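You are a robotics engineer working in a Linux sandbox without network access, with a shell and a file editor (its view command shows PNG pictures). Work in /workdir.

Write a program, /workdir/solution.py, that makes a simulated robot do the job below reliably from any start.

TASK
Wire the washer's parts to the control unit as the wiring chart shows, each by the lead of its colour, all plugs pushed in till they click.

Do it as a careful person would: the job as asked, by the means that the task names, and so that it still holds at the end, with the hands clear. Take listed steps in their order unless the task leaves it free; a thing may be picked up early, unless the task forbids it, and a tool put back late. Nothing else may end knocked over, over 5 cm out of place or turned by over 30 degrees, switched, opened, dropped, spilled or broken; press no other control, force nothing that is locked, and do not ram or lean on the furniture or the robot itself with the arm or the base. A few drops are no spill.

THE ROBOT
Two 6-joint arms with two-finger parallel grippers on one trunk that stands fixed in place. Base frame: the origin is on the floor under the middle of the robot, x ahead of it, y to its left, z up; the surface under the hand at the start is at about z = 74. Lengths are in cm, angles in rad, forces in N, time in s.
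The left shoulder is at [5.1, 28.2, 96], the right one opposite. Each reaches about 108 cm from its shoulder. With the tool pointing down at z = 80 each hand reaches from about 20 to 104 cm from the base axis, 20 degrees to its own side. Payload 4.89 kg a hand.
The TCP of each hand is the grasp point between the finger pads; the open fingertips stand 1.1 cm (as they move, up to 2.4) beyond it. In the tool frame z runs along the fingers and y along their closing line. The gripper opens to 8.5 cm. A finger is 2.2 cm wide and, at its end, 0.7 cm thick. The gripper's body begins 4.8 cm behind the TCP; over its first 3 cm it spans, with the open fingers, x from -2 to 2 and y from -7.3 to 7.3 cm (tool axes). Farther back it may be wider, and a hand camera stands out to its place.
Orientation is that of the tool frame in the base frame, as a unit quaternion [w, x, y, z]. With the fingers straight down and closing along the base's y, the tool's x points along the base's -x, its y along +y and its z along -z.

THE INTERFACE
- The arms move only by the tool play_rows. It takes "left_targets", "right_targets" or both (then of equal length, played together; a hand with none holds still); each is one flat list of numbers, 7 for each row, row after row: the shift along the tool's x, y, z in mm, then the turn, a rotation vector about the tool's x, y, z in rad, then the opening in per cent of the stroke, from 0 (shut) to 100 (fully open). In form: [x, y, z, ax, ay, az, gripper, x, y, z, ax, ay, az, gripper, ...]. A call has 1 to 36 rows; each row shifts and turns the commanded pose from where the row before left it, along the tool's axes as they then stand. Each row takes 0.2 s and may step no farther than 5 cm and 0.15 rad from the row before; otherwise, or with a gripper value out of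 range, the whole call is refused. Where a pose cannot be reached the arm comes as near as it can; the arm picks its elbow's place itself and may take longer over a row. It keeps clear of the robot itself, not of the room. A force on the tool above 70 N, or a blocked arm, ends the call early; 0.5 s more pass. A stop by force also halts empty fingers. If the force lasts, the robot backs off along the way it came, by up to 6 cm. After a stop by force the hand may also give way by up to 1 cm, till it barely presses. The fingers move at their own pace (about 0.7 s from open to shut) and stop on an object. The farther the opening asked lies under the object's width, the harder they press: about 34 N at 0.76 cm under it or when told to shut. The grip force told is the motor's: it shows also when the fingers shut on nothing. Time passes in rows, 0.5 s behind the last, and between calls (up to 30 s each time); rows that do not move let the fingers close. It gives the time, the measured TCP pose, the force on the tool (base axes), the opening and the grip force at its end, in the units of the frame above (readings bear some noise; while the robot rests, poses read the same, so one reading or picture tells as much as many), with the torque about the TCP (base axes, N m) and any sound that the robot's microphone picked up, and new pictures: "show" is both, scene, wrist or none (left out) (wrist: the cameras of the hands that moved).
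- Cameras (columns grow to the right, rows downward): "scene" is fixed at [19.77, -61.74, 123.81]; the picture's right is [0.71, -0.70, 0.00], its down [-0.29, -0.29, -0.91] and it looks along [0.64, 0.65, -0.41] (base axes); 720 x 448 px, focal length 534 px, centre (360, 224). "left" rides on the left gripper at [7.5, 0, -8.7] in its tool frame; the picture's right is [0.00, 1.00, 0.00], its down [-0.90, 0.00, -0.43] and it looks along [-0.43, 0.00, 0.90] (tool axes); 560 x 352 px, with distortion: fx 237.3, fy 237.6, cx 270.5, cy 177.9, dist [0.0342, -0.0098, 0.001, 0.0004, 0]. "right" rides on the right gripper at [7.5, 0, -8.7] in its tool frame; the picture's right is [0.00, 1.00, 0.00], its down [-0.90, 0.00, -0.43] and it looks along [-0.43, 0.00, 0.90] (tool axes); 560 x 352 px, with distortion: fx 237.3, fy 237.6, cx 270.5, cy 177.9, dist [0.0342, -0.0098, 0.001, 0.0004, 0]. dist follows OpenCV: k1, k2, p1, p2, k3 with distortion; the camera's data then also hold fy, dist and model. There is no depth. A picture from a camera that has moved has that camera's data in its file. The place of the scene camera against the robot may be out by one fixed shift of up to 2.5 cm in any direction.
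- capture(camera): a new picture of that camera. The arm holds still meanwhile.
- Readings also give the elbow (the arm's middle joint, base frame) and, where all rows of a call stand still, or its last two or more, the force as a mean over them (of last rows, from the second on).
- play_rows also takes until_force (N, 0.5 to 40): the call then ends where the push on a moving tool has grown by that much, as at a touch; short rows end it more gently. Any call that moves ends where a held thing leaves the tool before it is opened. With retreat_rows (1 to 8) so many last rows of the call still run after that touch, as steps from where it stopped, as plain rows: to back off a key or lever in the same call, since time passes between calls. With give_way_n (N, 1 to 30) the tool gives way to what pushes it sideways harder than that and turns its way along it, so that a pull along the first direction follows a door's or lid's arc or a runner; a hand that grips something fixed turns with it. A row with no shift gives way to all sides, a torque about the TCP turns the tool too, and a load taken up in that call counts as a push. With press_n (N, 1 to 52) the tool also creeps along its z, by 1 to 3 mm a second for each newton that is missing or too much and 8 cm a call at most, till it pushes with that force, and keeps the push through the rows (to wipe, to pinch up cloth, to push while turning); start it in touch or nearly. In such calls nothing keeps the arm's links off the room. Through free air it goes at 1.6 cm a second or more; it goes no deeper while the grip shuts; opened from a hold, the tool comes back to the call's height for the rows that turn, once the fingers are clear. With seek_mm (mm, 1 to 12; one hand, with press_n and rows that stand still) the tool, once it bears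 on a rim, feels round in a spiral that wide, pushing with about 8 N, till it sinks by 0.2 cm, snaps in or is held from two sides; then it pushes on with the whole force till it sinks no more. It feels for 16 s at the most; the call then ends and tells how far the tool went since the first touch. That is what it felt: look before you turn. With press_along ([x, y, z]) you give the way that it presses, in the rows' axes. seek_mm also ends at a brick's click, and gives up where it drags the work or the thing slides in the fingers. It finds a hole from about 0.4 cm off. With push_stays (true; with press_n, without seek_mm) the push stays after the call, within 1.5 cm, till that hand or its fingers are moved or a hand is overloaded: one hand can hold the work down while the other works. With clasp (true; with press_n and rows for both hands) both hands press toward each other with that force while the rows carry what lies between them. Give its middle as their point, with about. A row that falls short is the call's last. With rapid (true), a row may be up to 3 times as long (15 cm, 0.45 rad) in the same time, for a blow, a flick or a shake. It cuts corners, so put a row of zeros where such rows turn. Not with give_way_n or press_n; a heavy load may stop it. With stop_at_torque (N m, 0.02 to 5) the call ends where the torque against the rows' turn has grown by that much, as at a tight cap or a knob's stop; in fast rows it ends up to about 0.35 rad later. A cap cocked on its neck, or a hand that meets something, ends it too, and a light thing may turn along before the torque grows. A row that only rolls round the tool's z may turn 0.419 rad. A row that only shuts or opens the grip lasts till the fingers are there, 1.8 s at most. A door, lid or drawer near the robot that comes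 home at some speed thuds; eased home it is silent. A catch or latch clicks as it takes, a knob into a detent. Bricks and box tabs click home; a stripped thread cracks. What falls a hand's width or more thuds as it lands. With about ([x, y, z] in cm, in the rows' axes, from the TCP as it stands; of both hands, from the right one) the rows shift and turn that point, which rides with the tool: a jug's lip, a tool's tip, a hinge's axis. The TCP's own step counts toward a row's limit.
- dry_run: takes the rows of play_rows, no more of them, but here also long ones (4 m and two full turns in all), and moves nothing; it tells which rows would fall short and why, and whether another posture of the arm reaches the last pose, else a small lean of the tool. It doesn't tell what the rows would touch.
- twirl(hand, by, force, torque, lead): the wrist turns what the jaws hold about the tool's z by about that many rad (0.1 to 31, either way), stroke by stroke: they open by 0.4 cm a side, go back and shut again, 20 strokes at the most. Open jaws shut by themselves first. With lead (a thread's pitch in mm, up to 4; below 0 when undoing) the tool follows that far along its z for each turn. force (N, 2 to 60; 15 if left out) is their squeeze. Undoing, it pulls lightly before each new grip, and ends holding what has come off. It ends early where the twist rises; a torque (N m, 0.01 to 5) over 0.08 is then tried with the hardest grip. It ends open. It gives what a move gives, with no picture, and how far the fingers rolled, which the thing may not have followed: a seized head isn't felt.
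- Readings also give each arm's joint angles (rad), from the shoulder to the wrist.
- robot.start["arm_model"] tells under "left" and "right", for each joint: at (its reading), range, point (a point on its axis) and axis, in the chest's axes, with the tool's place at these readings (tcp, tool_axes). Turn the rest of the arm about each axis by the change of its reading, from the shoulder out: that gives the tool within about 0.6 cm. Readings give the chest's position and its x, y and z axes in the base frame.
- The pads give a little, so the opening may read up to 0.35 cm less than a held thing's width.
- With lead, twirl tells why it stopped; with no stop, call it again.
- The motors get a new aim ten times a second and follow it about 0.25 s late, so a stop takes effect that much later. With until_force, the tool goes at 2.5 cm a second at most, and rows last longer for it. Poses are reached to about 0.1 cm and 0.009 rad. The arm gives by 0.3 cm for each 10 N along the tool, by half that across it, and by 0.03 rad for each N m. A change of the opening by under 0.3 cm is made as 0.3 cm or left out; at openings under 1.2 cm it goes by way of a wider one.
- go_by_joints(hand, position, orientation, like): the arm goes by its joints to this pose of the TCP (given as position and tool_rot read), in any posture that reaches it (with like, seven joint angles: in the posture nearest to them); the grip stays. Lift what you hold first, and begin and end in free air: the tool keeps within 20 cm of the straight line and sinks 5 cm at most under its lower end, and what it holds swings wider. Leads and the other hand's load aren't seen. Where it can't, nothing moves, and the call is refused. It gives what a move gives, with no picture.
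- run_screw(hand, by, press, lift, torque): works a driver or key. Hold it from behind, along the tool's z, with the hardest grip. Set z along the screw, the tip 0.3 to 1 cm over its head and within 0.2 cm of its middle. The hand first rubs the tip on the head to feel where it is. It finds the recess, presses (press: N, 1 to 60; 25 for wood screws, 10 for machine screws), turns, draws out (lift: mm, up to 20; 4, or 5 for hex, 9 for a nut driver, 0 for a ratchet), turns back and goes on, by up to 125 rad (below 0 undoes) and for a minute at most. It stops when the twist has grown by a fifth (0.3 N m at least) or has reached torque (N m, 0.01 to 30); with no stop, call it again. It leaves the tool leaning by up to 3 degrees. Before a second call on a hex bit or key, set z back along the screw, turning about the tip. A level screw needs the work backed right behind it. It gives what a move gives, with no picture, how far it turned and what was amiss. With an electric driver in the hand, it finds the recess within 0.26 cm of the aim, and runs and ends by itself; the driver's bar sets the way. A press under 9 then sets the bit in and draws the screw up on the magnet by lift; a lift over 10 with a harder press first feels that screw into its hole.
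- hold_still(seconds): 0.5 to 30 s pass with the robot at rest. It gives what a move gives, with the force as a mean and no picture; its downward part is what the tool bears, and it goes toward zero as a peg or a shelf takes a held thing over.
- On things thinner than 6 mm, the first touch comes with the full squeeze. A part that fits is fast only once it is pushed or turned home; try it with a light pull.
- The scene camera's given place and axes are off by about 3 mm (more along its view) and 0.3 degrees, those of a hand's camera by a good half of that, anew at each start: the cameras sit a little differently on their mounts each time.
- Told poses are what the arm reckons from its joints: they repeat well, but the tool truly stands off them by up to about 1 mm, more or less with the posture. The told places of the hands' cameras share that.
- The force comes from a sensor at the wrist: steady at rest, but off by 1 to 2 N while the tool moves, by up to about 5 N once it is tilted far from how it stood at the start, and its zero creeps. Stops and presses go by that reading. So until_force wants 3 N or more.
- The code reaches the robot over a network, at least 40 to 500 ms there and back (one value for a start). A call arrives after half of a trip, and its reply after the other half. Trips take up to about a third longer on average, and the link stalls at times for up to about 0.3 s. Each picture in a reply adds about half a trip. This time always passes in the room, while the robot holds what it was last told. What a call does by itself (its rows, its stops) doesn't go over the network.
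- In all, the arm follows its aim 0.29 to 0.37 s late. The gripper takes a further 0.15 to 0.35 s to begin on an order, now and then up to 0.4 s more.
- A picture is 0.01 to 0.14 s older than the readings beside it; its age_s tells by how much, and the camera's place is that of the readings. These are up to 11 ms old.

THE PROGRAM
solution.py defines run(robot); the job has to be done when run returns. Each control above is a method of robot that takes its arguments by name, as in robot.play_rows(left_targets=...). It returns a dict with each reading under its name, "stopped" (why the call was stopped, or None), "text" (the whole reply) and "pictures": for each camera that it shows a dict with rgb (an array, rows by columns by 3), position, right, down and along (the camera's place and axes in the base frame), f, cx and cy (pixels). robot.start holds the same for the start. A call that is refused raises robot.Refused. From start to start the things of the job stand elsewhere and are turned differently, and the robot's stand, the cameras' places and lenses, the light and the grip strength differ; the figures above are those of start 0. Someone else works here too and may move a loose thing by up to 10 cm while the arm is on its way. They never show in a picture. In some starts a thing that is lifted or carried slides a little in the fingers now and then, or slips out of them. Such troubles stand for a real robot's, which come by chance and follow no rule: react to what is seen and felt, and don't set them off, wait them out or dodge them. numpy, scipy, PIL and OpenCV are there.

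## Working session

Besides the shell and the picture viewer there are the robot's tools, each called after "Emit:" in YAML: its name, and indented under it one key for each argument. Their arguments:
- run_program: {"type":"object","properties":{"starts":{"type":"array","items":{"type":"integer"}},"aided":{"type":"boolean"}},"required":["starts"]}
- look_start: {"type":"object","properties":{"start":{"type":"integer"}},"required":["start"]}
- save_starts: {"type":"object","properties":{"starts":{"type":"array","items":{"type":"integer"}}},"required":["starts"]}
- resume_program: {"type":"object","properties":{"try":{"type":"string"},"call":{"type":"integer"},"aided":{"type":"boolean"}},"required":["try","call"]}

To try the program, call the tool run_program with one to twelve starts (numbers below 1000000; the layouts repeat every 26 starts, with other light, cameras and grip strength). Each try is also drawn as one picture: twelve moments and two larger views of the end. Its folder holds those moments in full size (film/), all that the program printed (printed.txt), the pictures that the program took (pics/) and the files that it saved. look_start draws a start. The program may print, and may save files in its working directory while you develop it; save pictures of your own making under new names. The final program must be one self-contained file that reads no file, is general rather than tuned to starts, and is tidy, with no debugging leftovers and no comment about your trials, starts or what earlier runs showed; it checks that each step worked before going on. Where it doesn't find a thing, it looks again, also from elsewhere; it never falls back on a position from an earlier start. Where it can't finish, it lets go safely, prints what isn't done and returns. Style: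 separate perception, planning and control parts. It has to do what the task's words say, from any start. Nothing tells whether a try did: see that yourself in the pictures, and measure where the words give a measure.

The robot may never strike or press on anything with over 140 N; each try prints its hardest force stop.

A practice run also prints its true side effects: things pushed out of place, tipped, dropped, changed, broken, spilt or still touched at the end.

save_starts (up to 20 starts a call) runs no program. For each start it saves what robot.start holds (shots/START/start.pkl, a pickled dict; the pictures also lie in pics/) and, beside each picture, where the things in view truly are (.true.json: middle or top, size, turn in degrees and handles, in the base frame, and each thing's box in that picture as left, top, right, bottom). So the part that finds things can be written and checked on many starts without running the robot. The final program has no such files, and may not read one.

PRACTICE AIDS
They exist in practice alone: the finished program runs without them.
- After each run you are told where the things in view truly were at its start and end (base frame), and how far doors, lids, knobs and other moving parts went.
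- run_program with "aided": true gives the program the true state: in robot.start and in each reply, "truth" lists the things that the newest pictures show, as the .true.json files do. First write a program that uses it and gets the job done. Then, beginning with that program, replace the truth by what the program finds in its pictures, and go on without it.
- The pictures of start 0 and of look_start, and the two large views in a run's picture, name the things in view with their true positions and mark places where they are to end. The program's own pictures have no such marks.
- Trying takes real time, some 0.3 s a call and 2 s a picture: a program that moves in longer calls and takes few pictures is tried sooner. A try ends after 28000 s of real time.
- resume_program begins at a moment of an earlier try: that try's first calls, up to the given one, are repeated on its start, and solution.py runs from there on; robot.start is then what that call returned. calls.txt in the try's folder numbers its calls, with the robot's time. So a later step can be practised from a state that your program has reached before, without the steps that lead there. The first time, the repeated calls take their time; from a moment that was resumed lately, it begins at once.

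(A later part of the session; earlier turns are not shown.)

View /workdir/runs/027_start134/film.png

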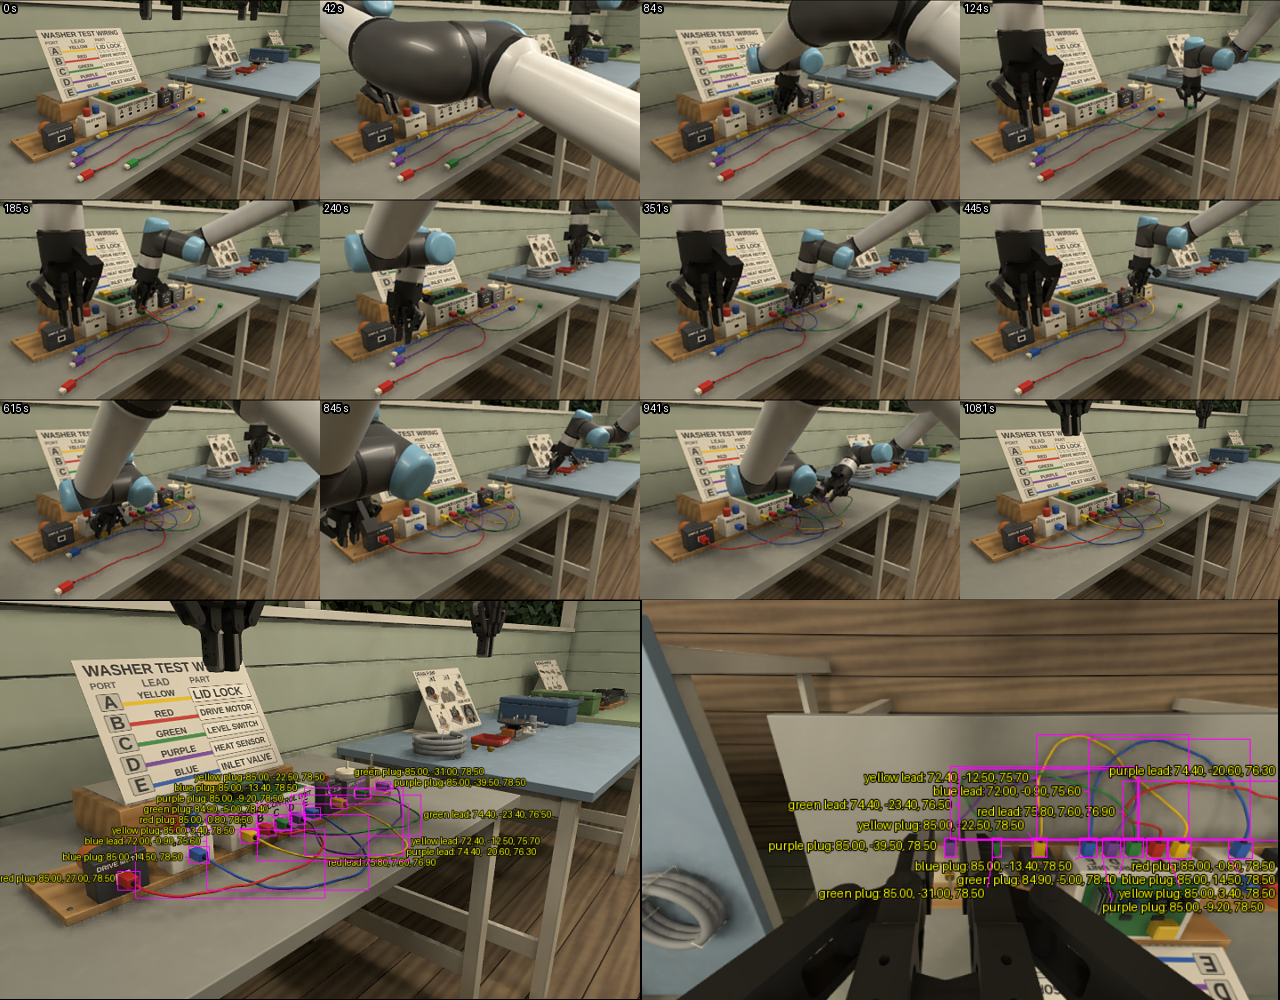

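Emit:
run_program:
  starts: [152,154,164,155,161,176,173,172,166,168,170,179]

```text
start 152: the program ran to its end; ended at 1018 s after 350 calls; force stops 0; side effects: none; picture: runs/028_start152/film.png
truly, at the start (base frame, cm): red lead middle [67.9, 16.6, 74.3]; red plug middle [65.1, 44.5, 74.8], turned 6.0 degrees; red plug middle [70.9, -11.3, 74.8], turned -171.0 degrees; blue lead middle [80.3, 16.0, 74.3]; blue plug middle [83.9, 43.9, 74.8], turned -11.0 degrees; blue plug middle [77.5, -12.0, 74.8], turned 173.0 degrees; yellow lead middle [80.9, -0.9, 74.3]; yellow plug middle [84.8, 26.9, 74.8], turned -12.0 degrees; yellow plug middle [78.1, -28.9, 74.8], turned 175.0 degrees; green lead middle [64.8, 8.6, 74.3]; green plug middle [63.7, 36.7, 74.8], turned 3.0 degrees; green plug middle [64.9, -19.5, 74.8], turned 179.0 degrees; purple lead middle [73.2, 0.6, 74.3]; purple plug middle [73.4, 28.7, 74.8], turned -2.0 degrees; purple plug middle [71.8, -27.5, 74.8], turned 176.0 degrees
truly, at the end (base frame, cm): red lead middle [74.7, 22.8, 76.7]; red plug middle [85.0, 42.0, 78.5], turned -90.0 degrees; red plug middle [85.0, 14.1, 78.5], turned -88.0 degrees; blue lead middle [71.9, 16.8, 75.7]; blue plug middle [85.0, 29.5, 78.5], turned -91.0 degrees; blue plug middle [85.0, 1.6, 78.5], turned -90.0 degrees; yellow lead middle [71.9, 3.8, 75.7]; yellow plug middle [85.0, 18.4, 78.5], turned -90.0 degrees; yellow plug middle [85.0, -7.5, 78.5], turned -90.0 degrees; green lead middle [73.9, -1.8, 75.9]; green plug middle [85.0, 10.1, 78.5], turned -92.0 degrees; green plug middle [85.0, -16.0, 78.5], turned -90.0 degrees; purple lead middle [75.0, -4.2, 76.7]; purple plug middle [85.0, 5.8, 78.5], turned -91.0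 degrees; purple plug middle [85.0, -24.5, 78.5], turned -91.0 degrees
Done: all plugs are home.

start 154: the program ran to its end; ended at 912 s after 335 calls; force stops 0; side effects: none; picture: runs/028_start154/film.png
truly, at the start (base frame, cm): red lead middle [74.6, 13.9, 74.4]; red plug middle [79.5, 41.3, 74.8], turned -10.0 degrees; red plug middle [75.7, -13.4, 74.8], turned -168.0 degrees; blue lead middle [82.7, 7.2, 74.3]; blue plug middle [80.7, 35.2, 74.8], turned 4.0 degrees; blue plug middle [84.7, -20.9, 74.8], turned -176.0 degrees; yellow lead middle [78.7, -2.4, 74.3]; yellow plug middle [79.2, 25.7, 74.8], turned -1.0 degrees; yellow plug middle [78.3, -30.5, 74.8], turned 179.0 degrees; green lead middle [66.0, -8.7, 74.3]; green plug middle [68.0, 19.3, 74.8], turned -5.0 degrees; green plug middle [64.1, -36.8, 74.8], turned 176.0 degrees; purple lead middle [71.0, -2.6, 74.3]; purple plug middle [72.5, 25.2, 74.8], turned -15.0 degrees; purple plug middle [68.6, -30.5, 74.8], turned 170.0 degrees
truly, at the end (base frame, cm): red lead middle [73.1, 15.0, 75.8]; red plug middle [85.0, 32.0, 78.5], turned -90.0 degrees; red plug middle [85.0, 4.1, 78.5], turned -87.0 degrees; blue lead middle [73.6, 3.8, 75.7]; blue plug middle [85.0, 19.5, 78.5], turned -90.0 degrees; blue plug middle [85.0, -8.4, 78.5], turned -88.0 degrees; yellow lead middle [72.1, -6.2, 75.8]; yellow plug middle [85.0, 8.4, 78.5], turned -90.0 degrees; yellow plug middle [85.0, -17.5, 78.5], turned -90.0 degrees; green lead middle [72.0, -11.4, 75.8]; green plug middle [85.0, 0.0, 78.5], turned -91.0 degrees; green plug middle [85.0, -26.0, 78.5], turned -90.0 degrees; purple lead middle [75.2, -14.5, 76.9]; purple plug middle [85.0, -4.2, 78.5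], turned -91.0 degrees; purple plug middle [85.0, -34.5, 78.5], turned -90.0 degrees
Done: all plugs are home.

start 164: the program ran to its end; ended at 952 s after 335 calls; force stops 0; side effects: none; picture: runs/028_start164/film.png
truly, at the start (base frame, cm): red lead middle [67.3, 4.1, 74.3]; red plug middle [63.9, 31.9, 74.8], turned 17.0 degrees; red plug middle [69.6, -23.9, 74.8], turned -174.0 degrees; blue lead middle [79.4, 9.3, 74.4]; blue plug middle [76.5, 37.2, 74.8], turned -2.0 degrees; blue plug middle [84.9, -18.2, 74.8], turned -172.0 degrees; yellow lead middle [79.9, 1.2, 74.4]; yellow plug middle [81.5, 29.1, 74.8], turned -2.0 degrees; yellow plug middle [79.1, -26.7, 74.8], turned -175.0 degrees; green lead middle [65.8, -4.4, 74.3]; green plug middle [62.9, 23.5, 74.8], turned 8.0 degrees; green plug middle [68.0, -32.5, 74.8], turned -176.0 degrees; purple lead middle [77.7, 2.1, 74.3]; purple plug middle [73.8, 29.8, 74.8], turned 11.0 degrees; purple plug middle [83.4, -25.1, 74.8], turned -173.0 degrees
truly, at the end (base frame, cm): red lead middle [74.0, 13.5, 76.0]; red plug middle [85.0, 32.0, 78.5], turned -89.0 degrees; red plug middle [85.0, 4.2, 78.5], turned -89.0 degrees; blue lead middle [76.4, 3.0, 76.0]; blue plug middle [85.0, 19.5, 78.5], turned -89.0 degrees; blue plug middle [85.0, -8.4, 78.5], turned -89.0 degrees; yellow lead middle [74.5, -2.2, 75.5]; yellow plug middle [85.0, 8.4, 78.5], turned -91.0 degrees; yellow plug middle [85.0, -17.5, 78.5], turned -90.0 degrees; green lead middle [71.5, -12.1, 75.9]; green plug middle [85.0, 0.0, 78.5], turned -91.0 degrees; green plug middle [84.9, -26.0, 78.5], turned -91.0 degrees; purple lead middle [75.3, -14.1, 76.3]; purple plug middle [85.0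, -4.2, 78.5], turned -92.0 degrees; purple plug middle [84.9, -34.4, 78.5], turned -92.0 degrees
Done: all plugs are home.

start 155: the program ran to its end; ended at 1152 s after 452 calls; force stops 0; side effects: none; picture: runs/028_start155/film.png
truly, at the start (base frame, cm): red lead middle [81.5, 16.4, 74.3]; red plug middle [80.9, 44.4, 74.8], turned 1.0 degrees; red plug middle [82.7, -11.4, 74.8], turned 179.0 degrees; blue lead middle [78.5, 8.2, 74.4]; blue plug middle [82.8, 35.9, 74.8], turned -10.0 degrees; blue plug middle [75.9, -19.7, 74.8], turned 178.0 degrees; yellow lead middle [78.3, 5.4, 74.4]; yellow plug middle [73.9, 33.1, 74.8], turned 10.0 degrees; yellow plug middle [84.3, -22.0, 74.8], turned -163.0 degrees; green lead middle [66.9, -0.7, 74.3]; green plug middle [67.2, 27.4, 74.8], turned -1.0 degrees; green plug middle [66.5, -28.8, 74.8], turned 179.0 degrees; purple lead middle [80.7, -11.9, 74.4]; purple plug middle [83.7, 16.0, 74.8], turned -6.0 degrees; purple plug middle [77.7, -39.8, 74.8], turned 173.0 degrees
truly, at the end (base frame, cm): red lead middle [80.6, 16.3, 76.7]; red plug middle [85.0, 32.0, 78.6], turned 90.0 degrees; red plug middle [85.0, 4.2, 78.5], turned -88.0 degrees; blue lead middle [73.8, 7.7, 75.7]; blue plug middle [85.0, 19.5, 78.5], turned -91.0 degrees; blue plug middle [85.0, -8.4, 78.5], turned -90.0 degrees; yellow lead middle [74.9, -2.1, 76.8]; yellow plug middle [85.0, 8.4, 78.5], turned -92.0 degrees; yellow plug middle [85.0, -17.5, 78.5], turned -89.0 degrees; green lead middle [71.6, -12.8, 75.7]; green plug middle [85.0, 0.0, 78.5], turned -91.0 degrees; green plug middle [85.0, -26.0, 78.5], turned -91.0 degrees; purple lead middle [75.1, -15.5, 75.8]; purple plug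 middle [85.0, -4.2, 78.5], turned -91.0 degrees; purple plug middle [85.0, -34.4, 78.5], turned -92.0 degrees
Done: all plugs are home.

start 161: the program ran to its end; ended at 1204 s after 432 calls; force stops 0; side effects: none; picture: runs/028_start161/film.png
truly, at the start (base frame, cm): red lead middle [80.1, 16.5, 74.4]; red plug middle [77.4, 44.4, 74.8], turned 7.0 degrees; red plug middle [84.8, -11.0, 74.8], turned -167.0 degrees; blue lead middle [76.2, 3.5, 74.3]; blue plug middle [76.3, 31.6, 74.8], turned 0.0 degrees; blue plug middle [76.0, -24.6, 74.8], turned 180.0 degrees; yellow lead middle [82.3, 1.5, 74.4]; yellow plug middle [82.3, 29.5, 74.8], turned -3.0 degrees; yellow plug middle [83.1, -26.4, 74.8], turned -179.0 degrees; green lead middle [64.3, -7.7, 74.3]; green plug middle [63.6, 20.4, 74.8], turned 2.0 degrees; green plug middle [65.1, -35.8, 74.8], turned -178.0 degrees; purple lead middle [82.9, -5.7, 74.3]; purple plug middle [85.0, 22.2, 74.8], turned 3.0 degrees; purple plug middle [80.7, -33.5, 74.8], turned 179.0 degrees
truly, at the end (base frame, cm): red lead middle [74.3, 13.6, 76.2]; red plug middle [85.0, 32.0, 78.5], turned -89.0 degrees; red plug middle [85.0, 4.2, 78.5], turned -88.0 degrees; blue lead middle [71.9, 4.2, 75.8]; blue plug middle [85.0, 19.5, 78.5], turned -89.0 degrees; blue plug middle [85.0, -8.4, 78.5], turned -90.0 degrees; yellow lead middle [77.5, -6.0, 76.6]; yellow plug middle [85.0, 8.4, 78.5], turned -89.0 degrees; yellow plug middle [84.9, -17.6, 78.5], turned -87.0 degrees; green lead middle [71.5, -12.8, 75.8]; green plug middle [84.9, 0.0, 78.5], turned -91.0 degrees; green plug middle [85.0, -26.0, 78.5], turned -90.0 degrees; purple lead middle [75.8, -16.1, 75.8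]; purple plug middle [85.0, -4.2, 78.5], turned -91.0 degrees; purple plug middle [85.0, -34.5, 78.5], turned -91.0 degrees
purple plug: the plug slipped out
blue plug: the fingers closed to 0.34 cm
Done: all plugs are home.

start 176: the program ran to its end; ended at 1045 s after 368 calls; force stops 0; side effects: none; picture: runs/028_start176/film.png
truly, at the start (base frame, cm): red lead middle [71.6, 8.3, 74.3]; red plug middle [72.0, 36.4, 74.8], turned -1.0 degrees; red plug middle [71.3, -19.8, 74.8], turned 179.0 degrees; blue lead middle [84.2, 9.7, 74.5]; blue plug middle [84.6, 37.8, 74.8], turned 1.0 degrees; blue plug middle [83.4, -18.3, 74.8], turned 179.0 degrees; yellow lead middle [82.8, -3.3, 74.3]; yellow plug middle [79.6, 24.3, 74.8], turned 13.0 degrees; yellow plug middle [84.7, -31.0, 74.8], turned -167.0 degrees; green lead middle [67.6, -2.7, 74.3]; green plug middle [67.3, 25.4, 74.8], turned 1.0 degrees; green plug middle [68.0, -30.8, 74.8], turned -179.0 degrees; purple lead middle [74.9, -2.8, 74.3]; purple plug middle [74.0, 25.3, 74.8], turned 2.0 degrees; purple plug middle [75.8, -30.8, 74.8], turned -178.0 degrees
truly, at the end (base frame, cm): red lead middle [74.3, 13.2, 76.6]; red plug middle [85.0, 32.0, 78.5], turned -89.0 degrees; red plug middle [85.0, 4.1, 78.5], turned -88.0 degrees; blue lead middle [71.9, 6.3, 75.4]; blue plug middle [85.0, 19.5, 78.5], turned -90.0 degrees; blue plug middle [85.0, -8.4, 78.5], turned -90.0 degrees; yellow lead middle [72.9, -3.2, 76.5]; yellow plug middle [85.0, 8.4, 78.5], turned -91.0 degrees; yellow plug middle [85.0, -17.5, 78.5], turned -90.0 degrees; green lead middle [71.4, -13.1, 76.1]; green plug middle [85.0, 0.0, 78.5], turned -90.0 degrees; green plug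 middle [85.0, -26.0, 78.5], turned -90.0 degrees; purple lead middle [74.0, -15.9, 75.9]; purple plug middle [85.0, -4.2, 78.5], turned -91.0 degrees; purple plug middle [85.0, -34.5, 78.5], turned -90.0 degrees
Done: all plugs are home.

start 173: the program ran to its end; ended at 1067 s after 431 calls; force stops 0; side effects: none; picture: runs/028_start173/film.png
truly, at the start (base frame, cm): red lead middle [75.8, 6.2, 74.4]; red plug middle [80.0, 33.8, 74.8], turned -9.0 degrees; red plug middle [69.5, -21.1, 74.8], turned 167.0 degrees; blue lead middle [80.6, 10.7, 74.5]; blue plug middle [83.1, 38.6, 74.8], turned -4.0 degrees; blue plug middle [82.1, -16.9, 74.8], turned -167.0 degrees; yellow lead middle [78.9, -1.4, 74.4]; yellow plug middle [80.6, 26.4, 74.8], turned 1.0 degrees; yellow plug middle [73.7, -29.0, 74.8], turned 166.0 degrees; green lead middle [74.4, -13.1, 74.3]; green plug middle [67.8, 14.1, 74.8], turned 11.0 degrees; green plug middle [79.1, -40.6, 74.8], turned -168.0 degrees; purple lead middle [69.8, -3.6, 74.4]; purple plug middle [73.0, 24.0, 74.8], turned 1.0 degrees; purple plug middle [70.0, -31.0, 74.8], turned -168.0 degrees
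truly, at the end (base frame, cm): red lead middle [77.2, 10.4, 77.1]; red plug middle [85.0, 27.0, 78.5], turned 89.0 degrees; red plug middle [85.0, -0.8, 78.5], turned -90.0 degrees; blue lead middle [73.1, 1.4, 75.9]; blue plug middle [85.0, 14.5, 78.5], turned -89.0 degrees; blue plug middle [85.0, -13.4, 78.5], turned -91.0 degrees; yellow lead middle [75.1, -5.9, 75.6]; yellow plug middle [84.9, 3.5, 78.5], turned -92.0 degrees; yellow plug middle [85.0, -22.5, 78.5], turned -90.0 degrees; green lead middle [73.0, -18.3, 75.8]; green plug middle [85.0, -5.0, 78.5], turned -92.0 degrees; green plug middle [85.0, -31.0, 78.5], turned -89.0 degrees; purple lead middle [72.8, -22.9, 75.8]; purple plug middle [85.0, -9.2, 78.5], turned -92.0 degrees; purple plug middle [85.0, -39.5, 78.5], turned -90.0 degrees
Done: all plugs are home.

start 172: the program ran to its end; ended at 982 s after 368 calls; force stops 0; side effects: none; picture: runs/028_start172/film.png
truly, at the start (base frame, cm): red lead middle [64.2, 8.6, 74.4]; red plug middle [63.2, 36.5, 74.8], turned 0.0 degrees; red plug middle [69.2, -18.6, 74.8], turned -172.0 degrees; blue lead middle [75.2, 5.6, 74.3]; blue plug middle [74.1, 33.7, 74.8], turned 4.0 degrees; blue plug middle [74.1, -22.4, 74.8], turned 171.0 degrees; yellow lead middle [82.8, -1.0, 74.3]; yellow plug middle [81.5, 27.1, 74.8], turned 2.0 degrees; yellow plug middle [84.3, -29.0, 74.8], turned -177.0 degrees; green lead middle [67.8, 1.5, 74.3]; green plug middle [72.7, 29.0, 74.8], turned -21.0 degrees; green plug middle [67.9, -26.5, 74.8], turned -177.0 degrees; purple lead middle [79.3, -14.9, 74.3]; purple plug middle [83.9, 12.9, 74.8], turned -8.0 degrees; purple plug middle [75.3, -42.7, 74.8], turned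 172.0 degrees
truly, at the end (base frame, cm): red lead middle [75.7, 12.2, 77.1]; red plug middle [85.0, 32.0, 78.5], turned -90.0 degrees; red plug middle [85.0, 4.2, 78.5], turned -89.0 degrees; blue lead middle [71.7, 5.4, 75.8]; blue plug middle [85.0, 19.5, 78.5], turned -89.0 degrees; blue plug middle [85.0, -8.4, 78.5], turned -90.0 degrees; yellow lead middle [72.2, -3.1, 75.7]; yellow plug middle [85.0, 8.4, 78.5], turned -90.0 degrees; yellow plug middle [85.0, -17.5, 78.5], turned -90.0 degrees; green lead middle [71.6, -14.4, 75.9]; green plug middle [85.0, 0.0, 78.5], turned -90.0 degrees; green plug middle [85.0, -26.0, 78.5], turned -90.0 degrees; purple lead middle [73.0, -16.9, 75.9]; purple plug middle [85.0, -4.2, 78.5], turned -91.0 degrees; purple plug middle [85.0, -34.5, 78.5], turned -90.0 degrees
Done: all plugs are home.

start 166: the program ran to its end; ended at 997 s after 372 calls; force stops 0; side effects: none; picture: runs/028_start166/film.png
truly, at the start (base frame, cm): red lead middle [84.1, 4.2, 74.3]; red plug middle [84.3, 32.3, 74.8], turned -1.0 degrees; red plug middle [83.4, -24.0, 74.8], turned 179.0 degrees; blue lead middle [77.1, 8.8, 74.3]; blue plug middle [78.1, 36.9, 74.8], turned -2.0 degrees; blue plug middle [76.3, -19.3, 74.8], turned 179.0 degrees; yellow lead middle [81.8, -3.6, 74.3]; yellow plug middle [81.8, 24.5, 74.8], turned 1.0 degrees; yellow plug middle [81.2, -31.6, 74.8], turned 177.0 degrees; green lead middle [72.3, -14.7, 74.3]; green plug middle [66.6, 12.6, 74.8], turned -1.0 degrees; green plug middle [77.5, -42.2, 74.8], turned -174.0 degrees; purple lead middle [73.9, -10.9, 74.6]; purple plug middle [74.8, 16.4, 74.8], turned 6.0 degrees; purple plug middle [69.4, -38.1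, 74.8], turned 177.0 degrees
truly, at the end (base frame, cm): red lead middle [76.6, 12.0, 76.5]; red plug middle [85.0, 32.0, 78.5], turned 91.0 degrees; red plug middle [85.0, 4.2, 78.5], turned -89.0 degrees; blue lead middle [72.1, 7.7, 75.8]; blue plug middle [85.0, 19.5, 78.5], turned -90.0 degrees; blue plug middle [85.0, -8.4, 78.5], turned -91.0 degrees; yellow lead middle [74.0, -8.3, 75.5]; yellow plug middle [85.0, 8.4, 78.5], turned -90.0 degrees; yellow plug middle [85.0, -17.5, 78.4], turned -90.0 degrees; green lead middle [71.6, -11.6, 75.7]; green plug middle [85.0, 0.0, 78.5], turned -90.0 degrees; green plug middle [85.0, -26.0, 78.5], turned -91.0 degrees; purple lead middle [73.0, -18.2, 75.8]; purple plug middle [85.0, -4.2, 78.5], turned -92.0 degrees; purple plug middle [85.0, -34.5, 78.5], turned -91.0 degrees
Done: all plugs are home.

start 168: the program ran to its end; ended at 863 s after 331 calls; force stops 0; side effects: none; picture: runs/028_start168/film.png
truly, at the start (base frame, cm): red lead middle [71.8, 4.3, 74.3]; red plug middle [71.9, 32.4, 74.8], turned 3.0 degrees; red plug middle [71.3, -23.8, 75.0], turned 180.0 degrees; blue lead middle [80.2, 4.2, 74.4]; blue plug middle [83.4, 30.4, 74.8], turned 13.0 degrees; blue plug middle [78.6, -21.8, 74.8], turned -160.0 degrees; yellow lead middle [82.0, -7.2, 74.3]; yellow plug middle [80.1, 20.7, 74.8], turned -3.0 degrees; yellow plug middle [83.9, -35.2, 74.8], turned -176.0 degrees; green lead middle [69.4, -9.4, 74.3]; green plug middle [66.2, 18.6, 74.8], turned 7.0 degrees; green plug middle [72.9, -37.3, 74.8], turned -169.0 degrees; purple lead middle [72.4, -1.4, 74.4]; purple plug middle [71.5, 26.7, 75.3], turned 0.0 degrees; purple plug middle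 [72.9, -29.5, 74.8], turned -179.0 degrees
truly, at the end (base frame, cm): red lead middle [74.1, 13.9, 75.9]; red plug middle [85.0, 32.0, 78.5], turned -89.0 degrees; red plug middle [85.0, 4.2, 78.5], turned -89.0 degrees; blue lead middle [74.4, 1.4, 76.1]; blue plug middle [85.0, 19.5, 78.5], turned -90.0 degrees; blue plug middle [85.0, -8.4, 78.5], turned -89.0 degrees; yellow lead middle [72.3, -7.6, 75.9]; yellow plug middle [85.0, 8.4, 78.5], turned -90.0 degrees; yellow plug middle [85.0, -17.5, 78.5], turned -90.0 degrees; green lead middle [71.6, -12.5, 75.9]; green plug middle [85.0, 0.0, 78.5], turned -90.0 degrees; green plug middle [85.0, -26.0, 78.5], turned -90.0 degrees; purple lead middle [75.8, -14.1, 76.2]; purple plug middle [85.0, -4.1, 78.5], turned -92.0 degrees; purple plug middle [85.0, -34.5, 78.5], turned -91.0 degrees
Done: all plugs are home.

start 170: the program ran to its end; ended at 1053 s after 417 calls; force stops 0; side effects: none; picture: runs/028_start170/film.png
truly, at the start (base frame, cm): red lead middle [69.4, 2.8, 74.3]; red plug middle [69.3, 30.9, 74.8], turned 0.0 degrees; red plug middle [69.5, -25.3, 74.8], turned -180.0 degrees; blue lead middle [83.4, 6.9, 74.3]; blue plug middle [82.1, 35.0, 74.8], turned 1.0 degrees; blue plug middle [84.6, -21.2, 74.8], turned -177.0 degrees; yellow lead middle [81.1, 1.0, 74.3]; yellow plug middle [79.7, 29.0, 74.8], turned 4.0 degrees; yellow plug middle [83.0, -27.1, 74.8], turned -177.0 degrees; green lead middle [65.9, -5.5, 74.3]; green plug middle [66.9, 22.6, 74.8], turned -2.0 degrees; green plug middle [64.9, -33.6, 74.8], turned 178.0 degrees; purple lead middle [81.0, -5.7, 74.5]; purple plug middle [84.5, 22.0, 74.8], turned -12.0 degrees; purple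 plug middle [77.2, -33.4, 74.8], turned 175.0 degrees
truly, at the end (base frame, cm): red lead middle [73.3, 14.8, 75.6]; red plug middle [85.0, 32.0, 78.5], turned -90.0 degrees; red plug middle [85.0, 4.2, 78.5], turned -88.0 degrees; blue lead middle [78.7, 5.8, 75.6]; blue plug middle [85.0, 19.5, 78.5], turned -90.0 degrees; blue plug middle [85.0, -8.4, 78.5], turned -89.0 degrees; yellow lead middle [80.5, -2.2, 77.1]; yellow plug middle [85.0, 8.3, 78.5], turned -88.0 degrees; yellow plug middle [85.0, -17.5, 78.5], turned 89.0 degrees; green lead middle [71.4, -13.3, 75.9]; green plug middle [85.0, 0.0, 78.5], turned -90.0 degrees; green plug middle [85.0, -26.0, 78.5], turned -90.0 degrees; purple lead middle [78.1, -14.2, 76.2]; purple plug middle [85.0, -4.2, 78.5], turned -91.0 degrees; purple plug middle [85.0, -34.5, 78.5], turned 89.0 degrees
Done: all plugs are home.

start 179: the program ran to its end; ended at 1206 s after 442 calls; force stops 0; side effects: none; picture: runs/028_start179/film.png
truly, at the start (base frame, cm): red lead middle [75.9, 10.1, 74.4]; red plug middle [80.1, 37.6, 74.8], turned 1.0 degrees; red plug middle [71.2, -17.4, 74.8], turned 170.0 degrees; blue lead middle [80.6, 1.9, 74.4]; blue plug middle [82.6, 29.7, 74.8], turned -4.0 degrees; blue plug middle [80.6, -25.9, 74.8], turned -173.0 degrees; yellow lead middle [77.6, 7.1, 74.4]; yellow plug middle [74.8, 34.9, 74.8], turned 3.0 degrees; yellow plug middle [84.7, -19.7, 74.8], turned -160.0 degrees; green lead middle [65.5, 3.0, 74.3]; green plug middle [65.1, 31.1, 74.8], turned 1.0 degrees; green plug middle [65.9, -25.1, 74.8], turned -179.0 degrees; purple lead middle [81.5, -9.8, 74.3]; purple plug middle [84.0, 17.9, 74.8], turned -2.0 degrees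; purple plug middle [77.8, -37.5, 74.8], turned 174.0 degrees
truly, at the end (base frame, cm): red lead middle [73.8, 15.8, 75.8]; red plug middle [85.0, 32.0, 78.5], turned -91.0 degrees; red plug middle [85.0, 4.2, 78.5], turned -89.0 degrees; blue lead middle [77.7, 3.5, 77.0]; blue plug middle [85.0, 19.5, 78.5], turned 89.0 degrees; blue plug middle [85.0, -8.4, 78.5], turned -90.0 degrees; yellow lead middle [77.5, -2.9, 76.3]; yellow plug middle [85.0, 8.4, 78.5], turned -89.0 degrees; yellow plug middle [85.0, -17.5, 78.5], turned 91.0 degrees; green lead middle [71.8, -11.9, 75.8]; green plug middle [85.0, 0.0, 78.5], turned -91.0 degrees; green plug middle [85.0, -26.0, 78.5], turned -90.0 degrees; purple lead middle [77.6, -13.5, 76.8]; purple plug middle [85.0, -4.2, 78.5], turned -91.0 degrees; purple plug middle [85.0, -34.5, 78.5], turned -91.0 degrees
blue plug: the fingers closed to 4.32 cm
Done: all plugs are home.
```

```bash
cd /workdir; md5sum solution.py runs/027_start134/solution.py runs/028_start179/solution.py; grep -n "note(\|open(\|pickle\|truth" solution.py; for d in runs/028_*; do echo "$d: $(tr '\n' '|' < $d/printed.txt)"; done
```

```text
dc11e1530c705c0b10c435e096cc764e  solution.py
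dc11e1530c705c0b10c435e096cc764e  runs/027_start134/solution.py
dc11e1530c705c0b10c435e096cc764e  runs/028_start179/solution.py
runs/028_start152: Done: all plugs are home.|
runs/028_start154: Done: all plugs are home.|
runs/028_start155: Done: all plugs are home.|
runs/028_start161: purple plug: the plug slipped out|blue plug: the fingers closed to 0.34 cm|Done: all plugs are home.|
runs/028_start164: Done: all plugs are home.|
runs/028_start166: Done: all plugs are home.|
runs/028_start168: Done: all plugs are home.|
runs/028_start170: Done: all plugs are home.|
runs/028_start172: Done: all plugs are home.|
runs/028_start173: Done: all plugs are home.|
runs/028_start176: Done: all plugs are home.|
runs/028_start179: blue plug: the fingers closed to 4.32 cm|Done: all plugs are home.|
```

View /workdir/runs/028_start161/film.png

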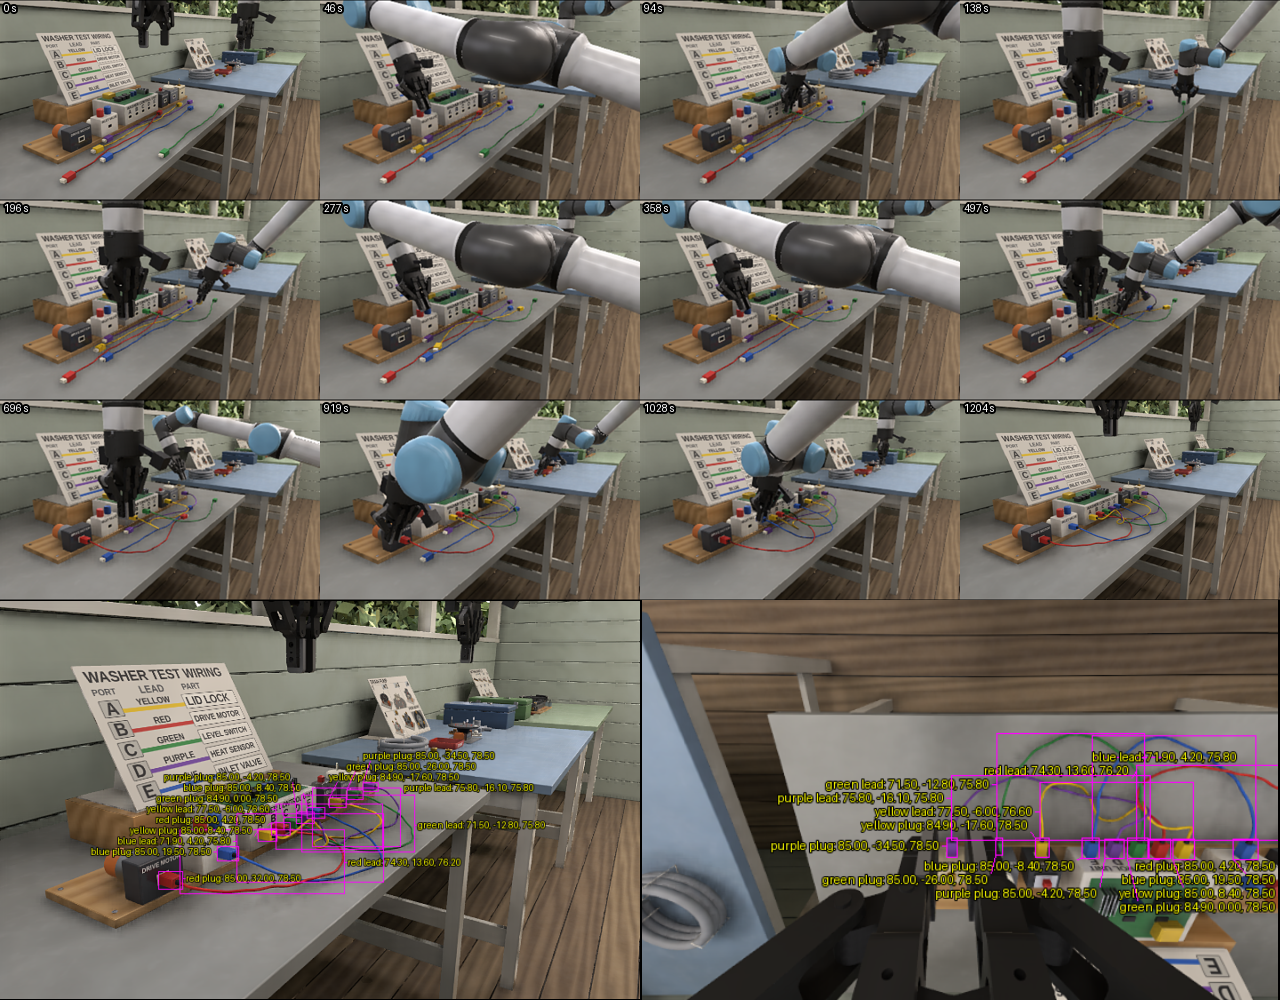

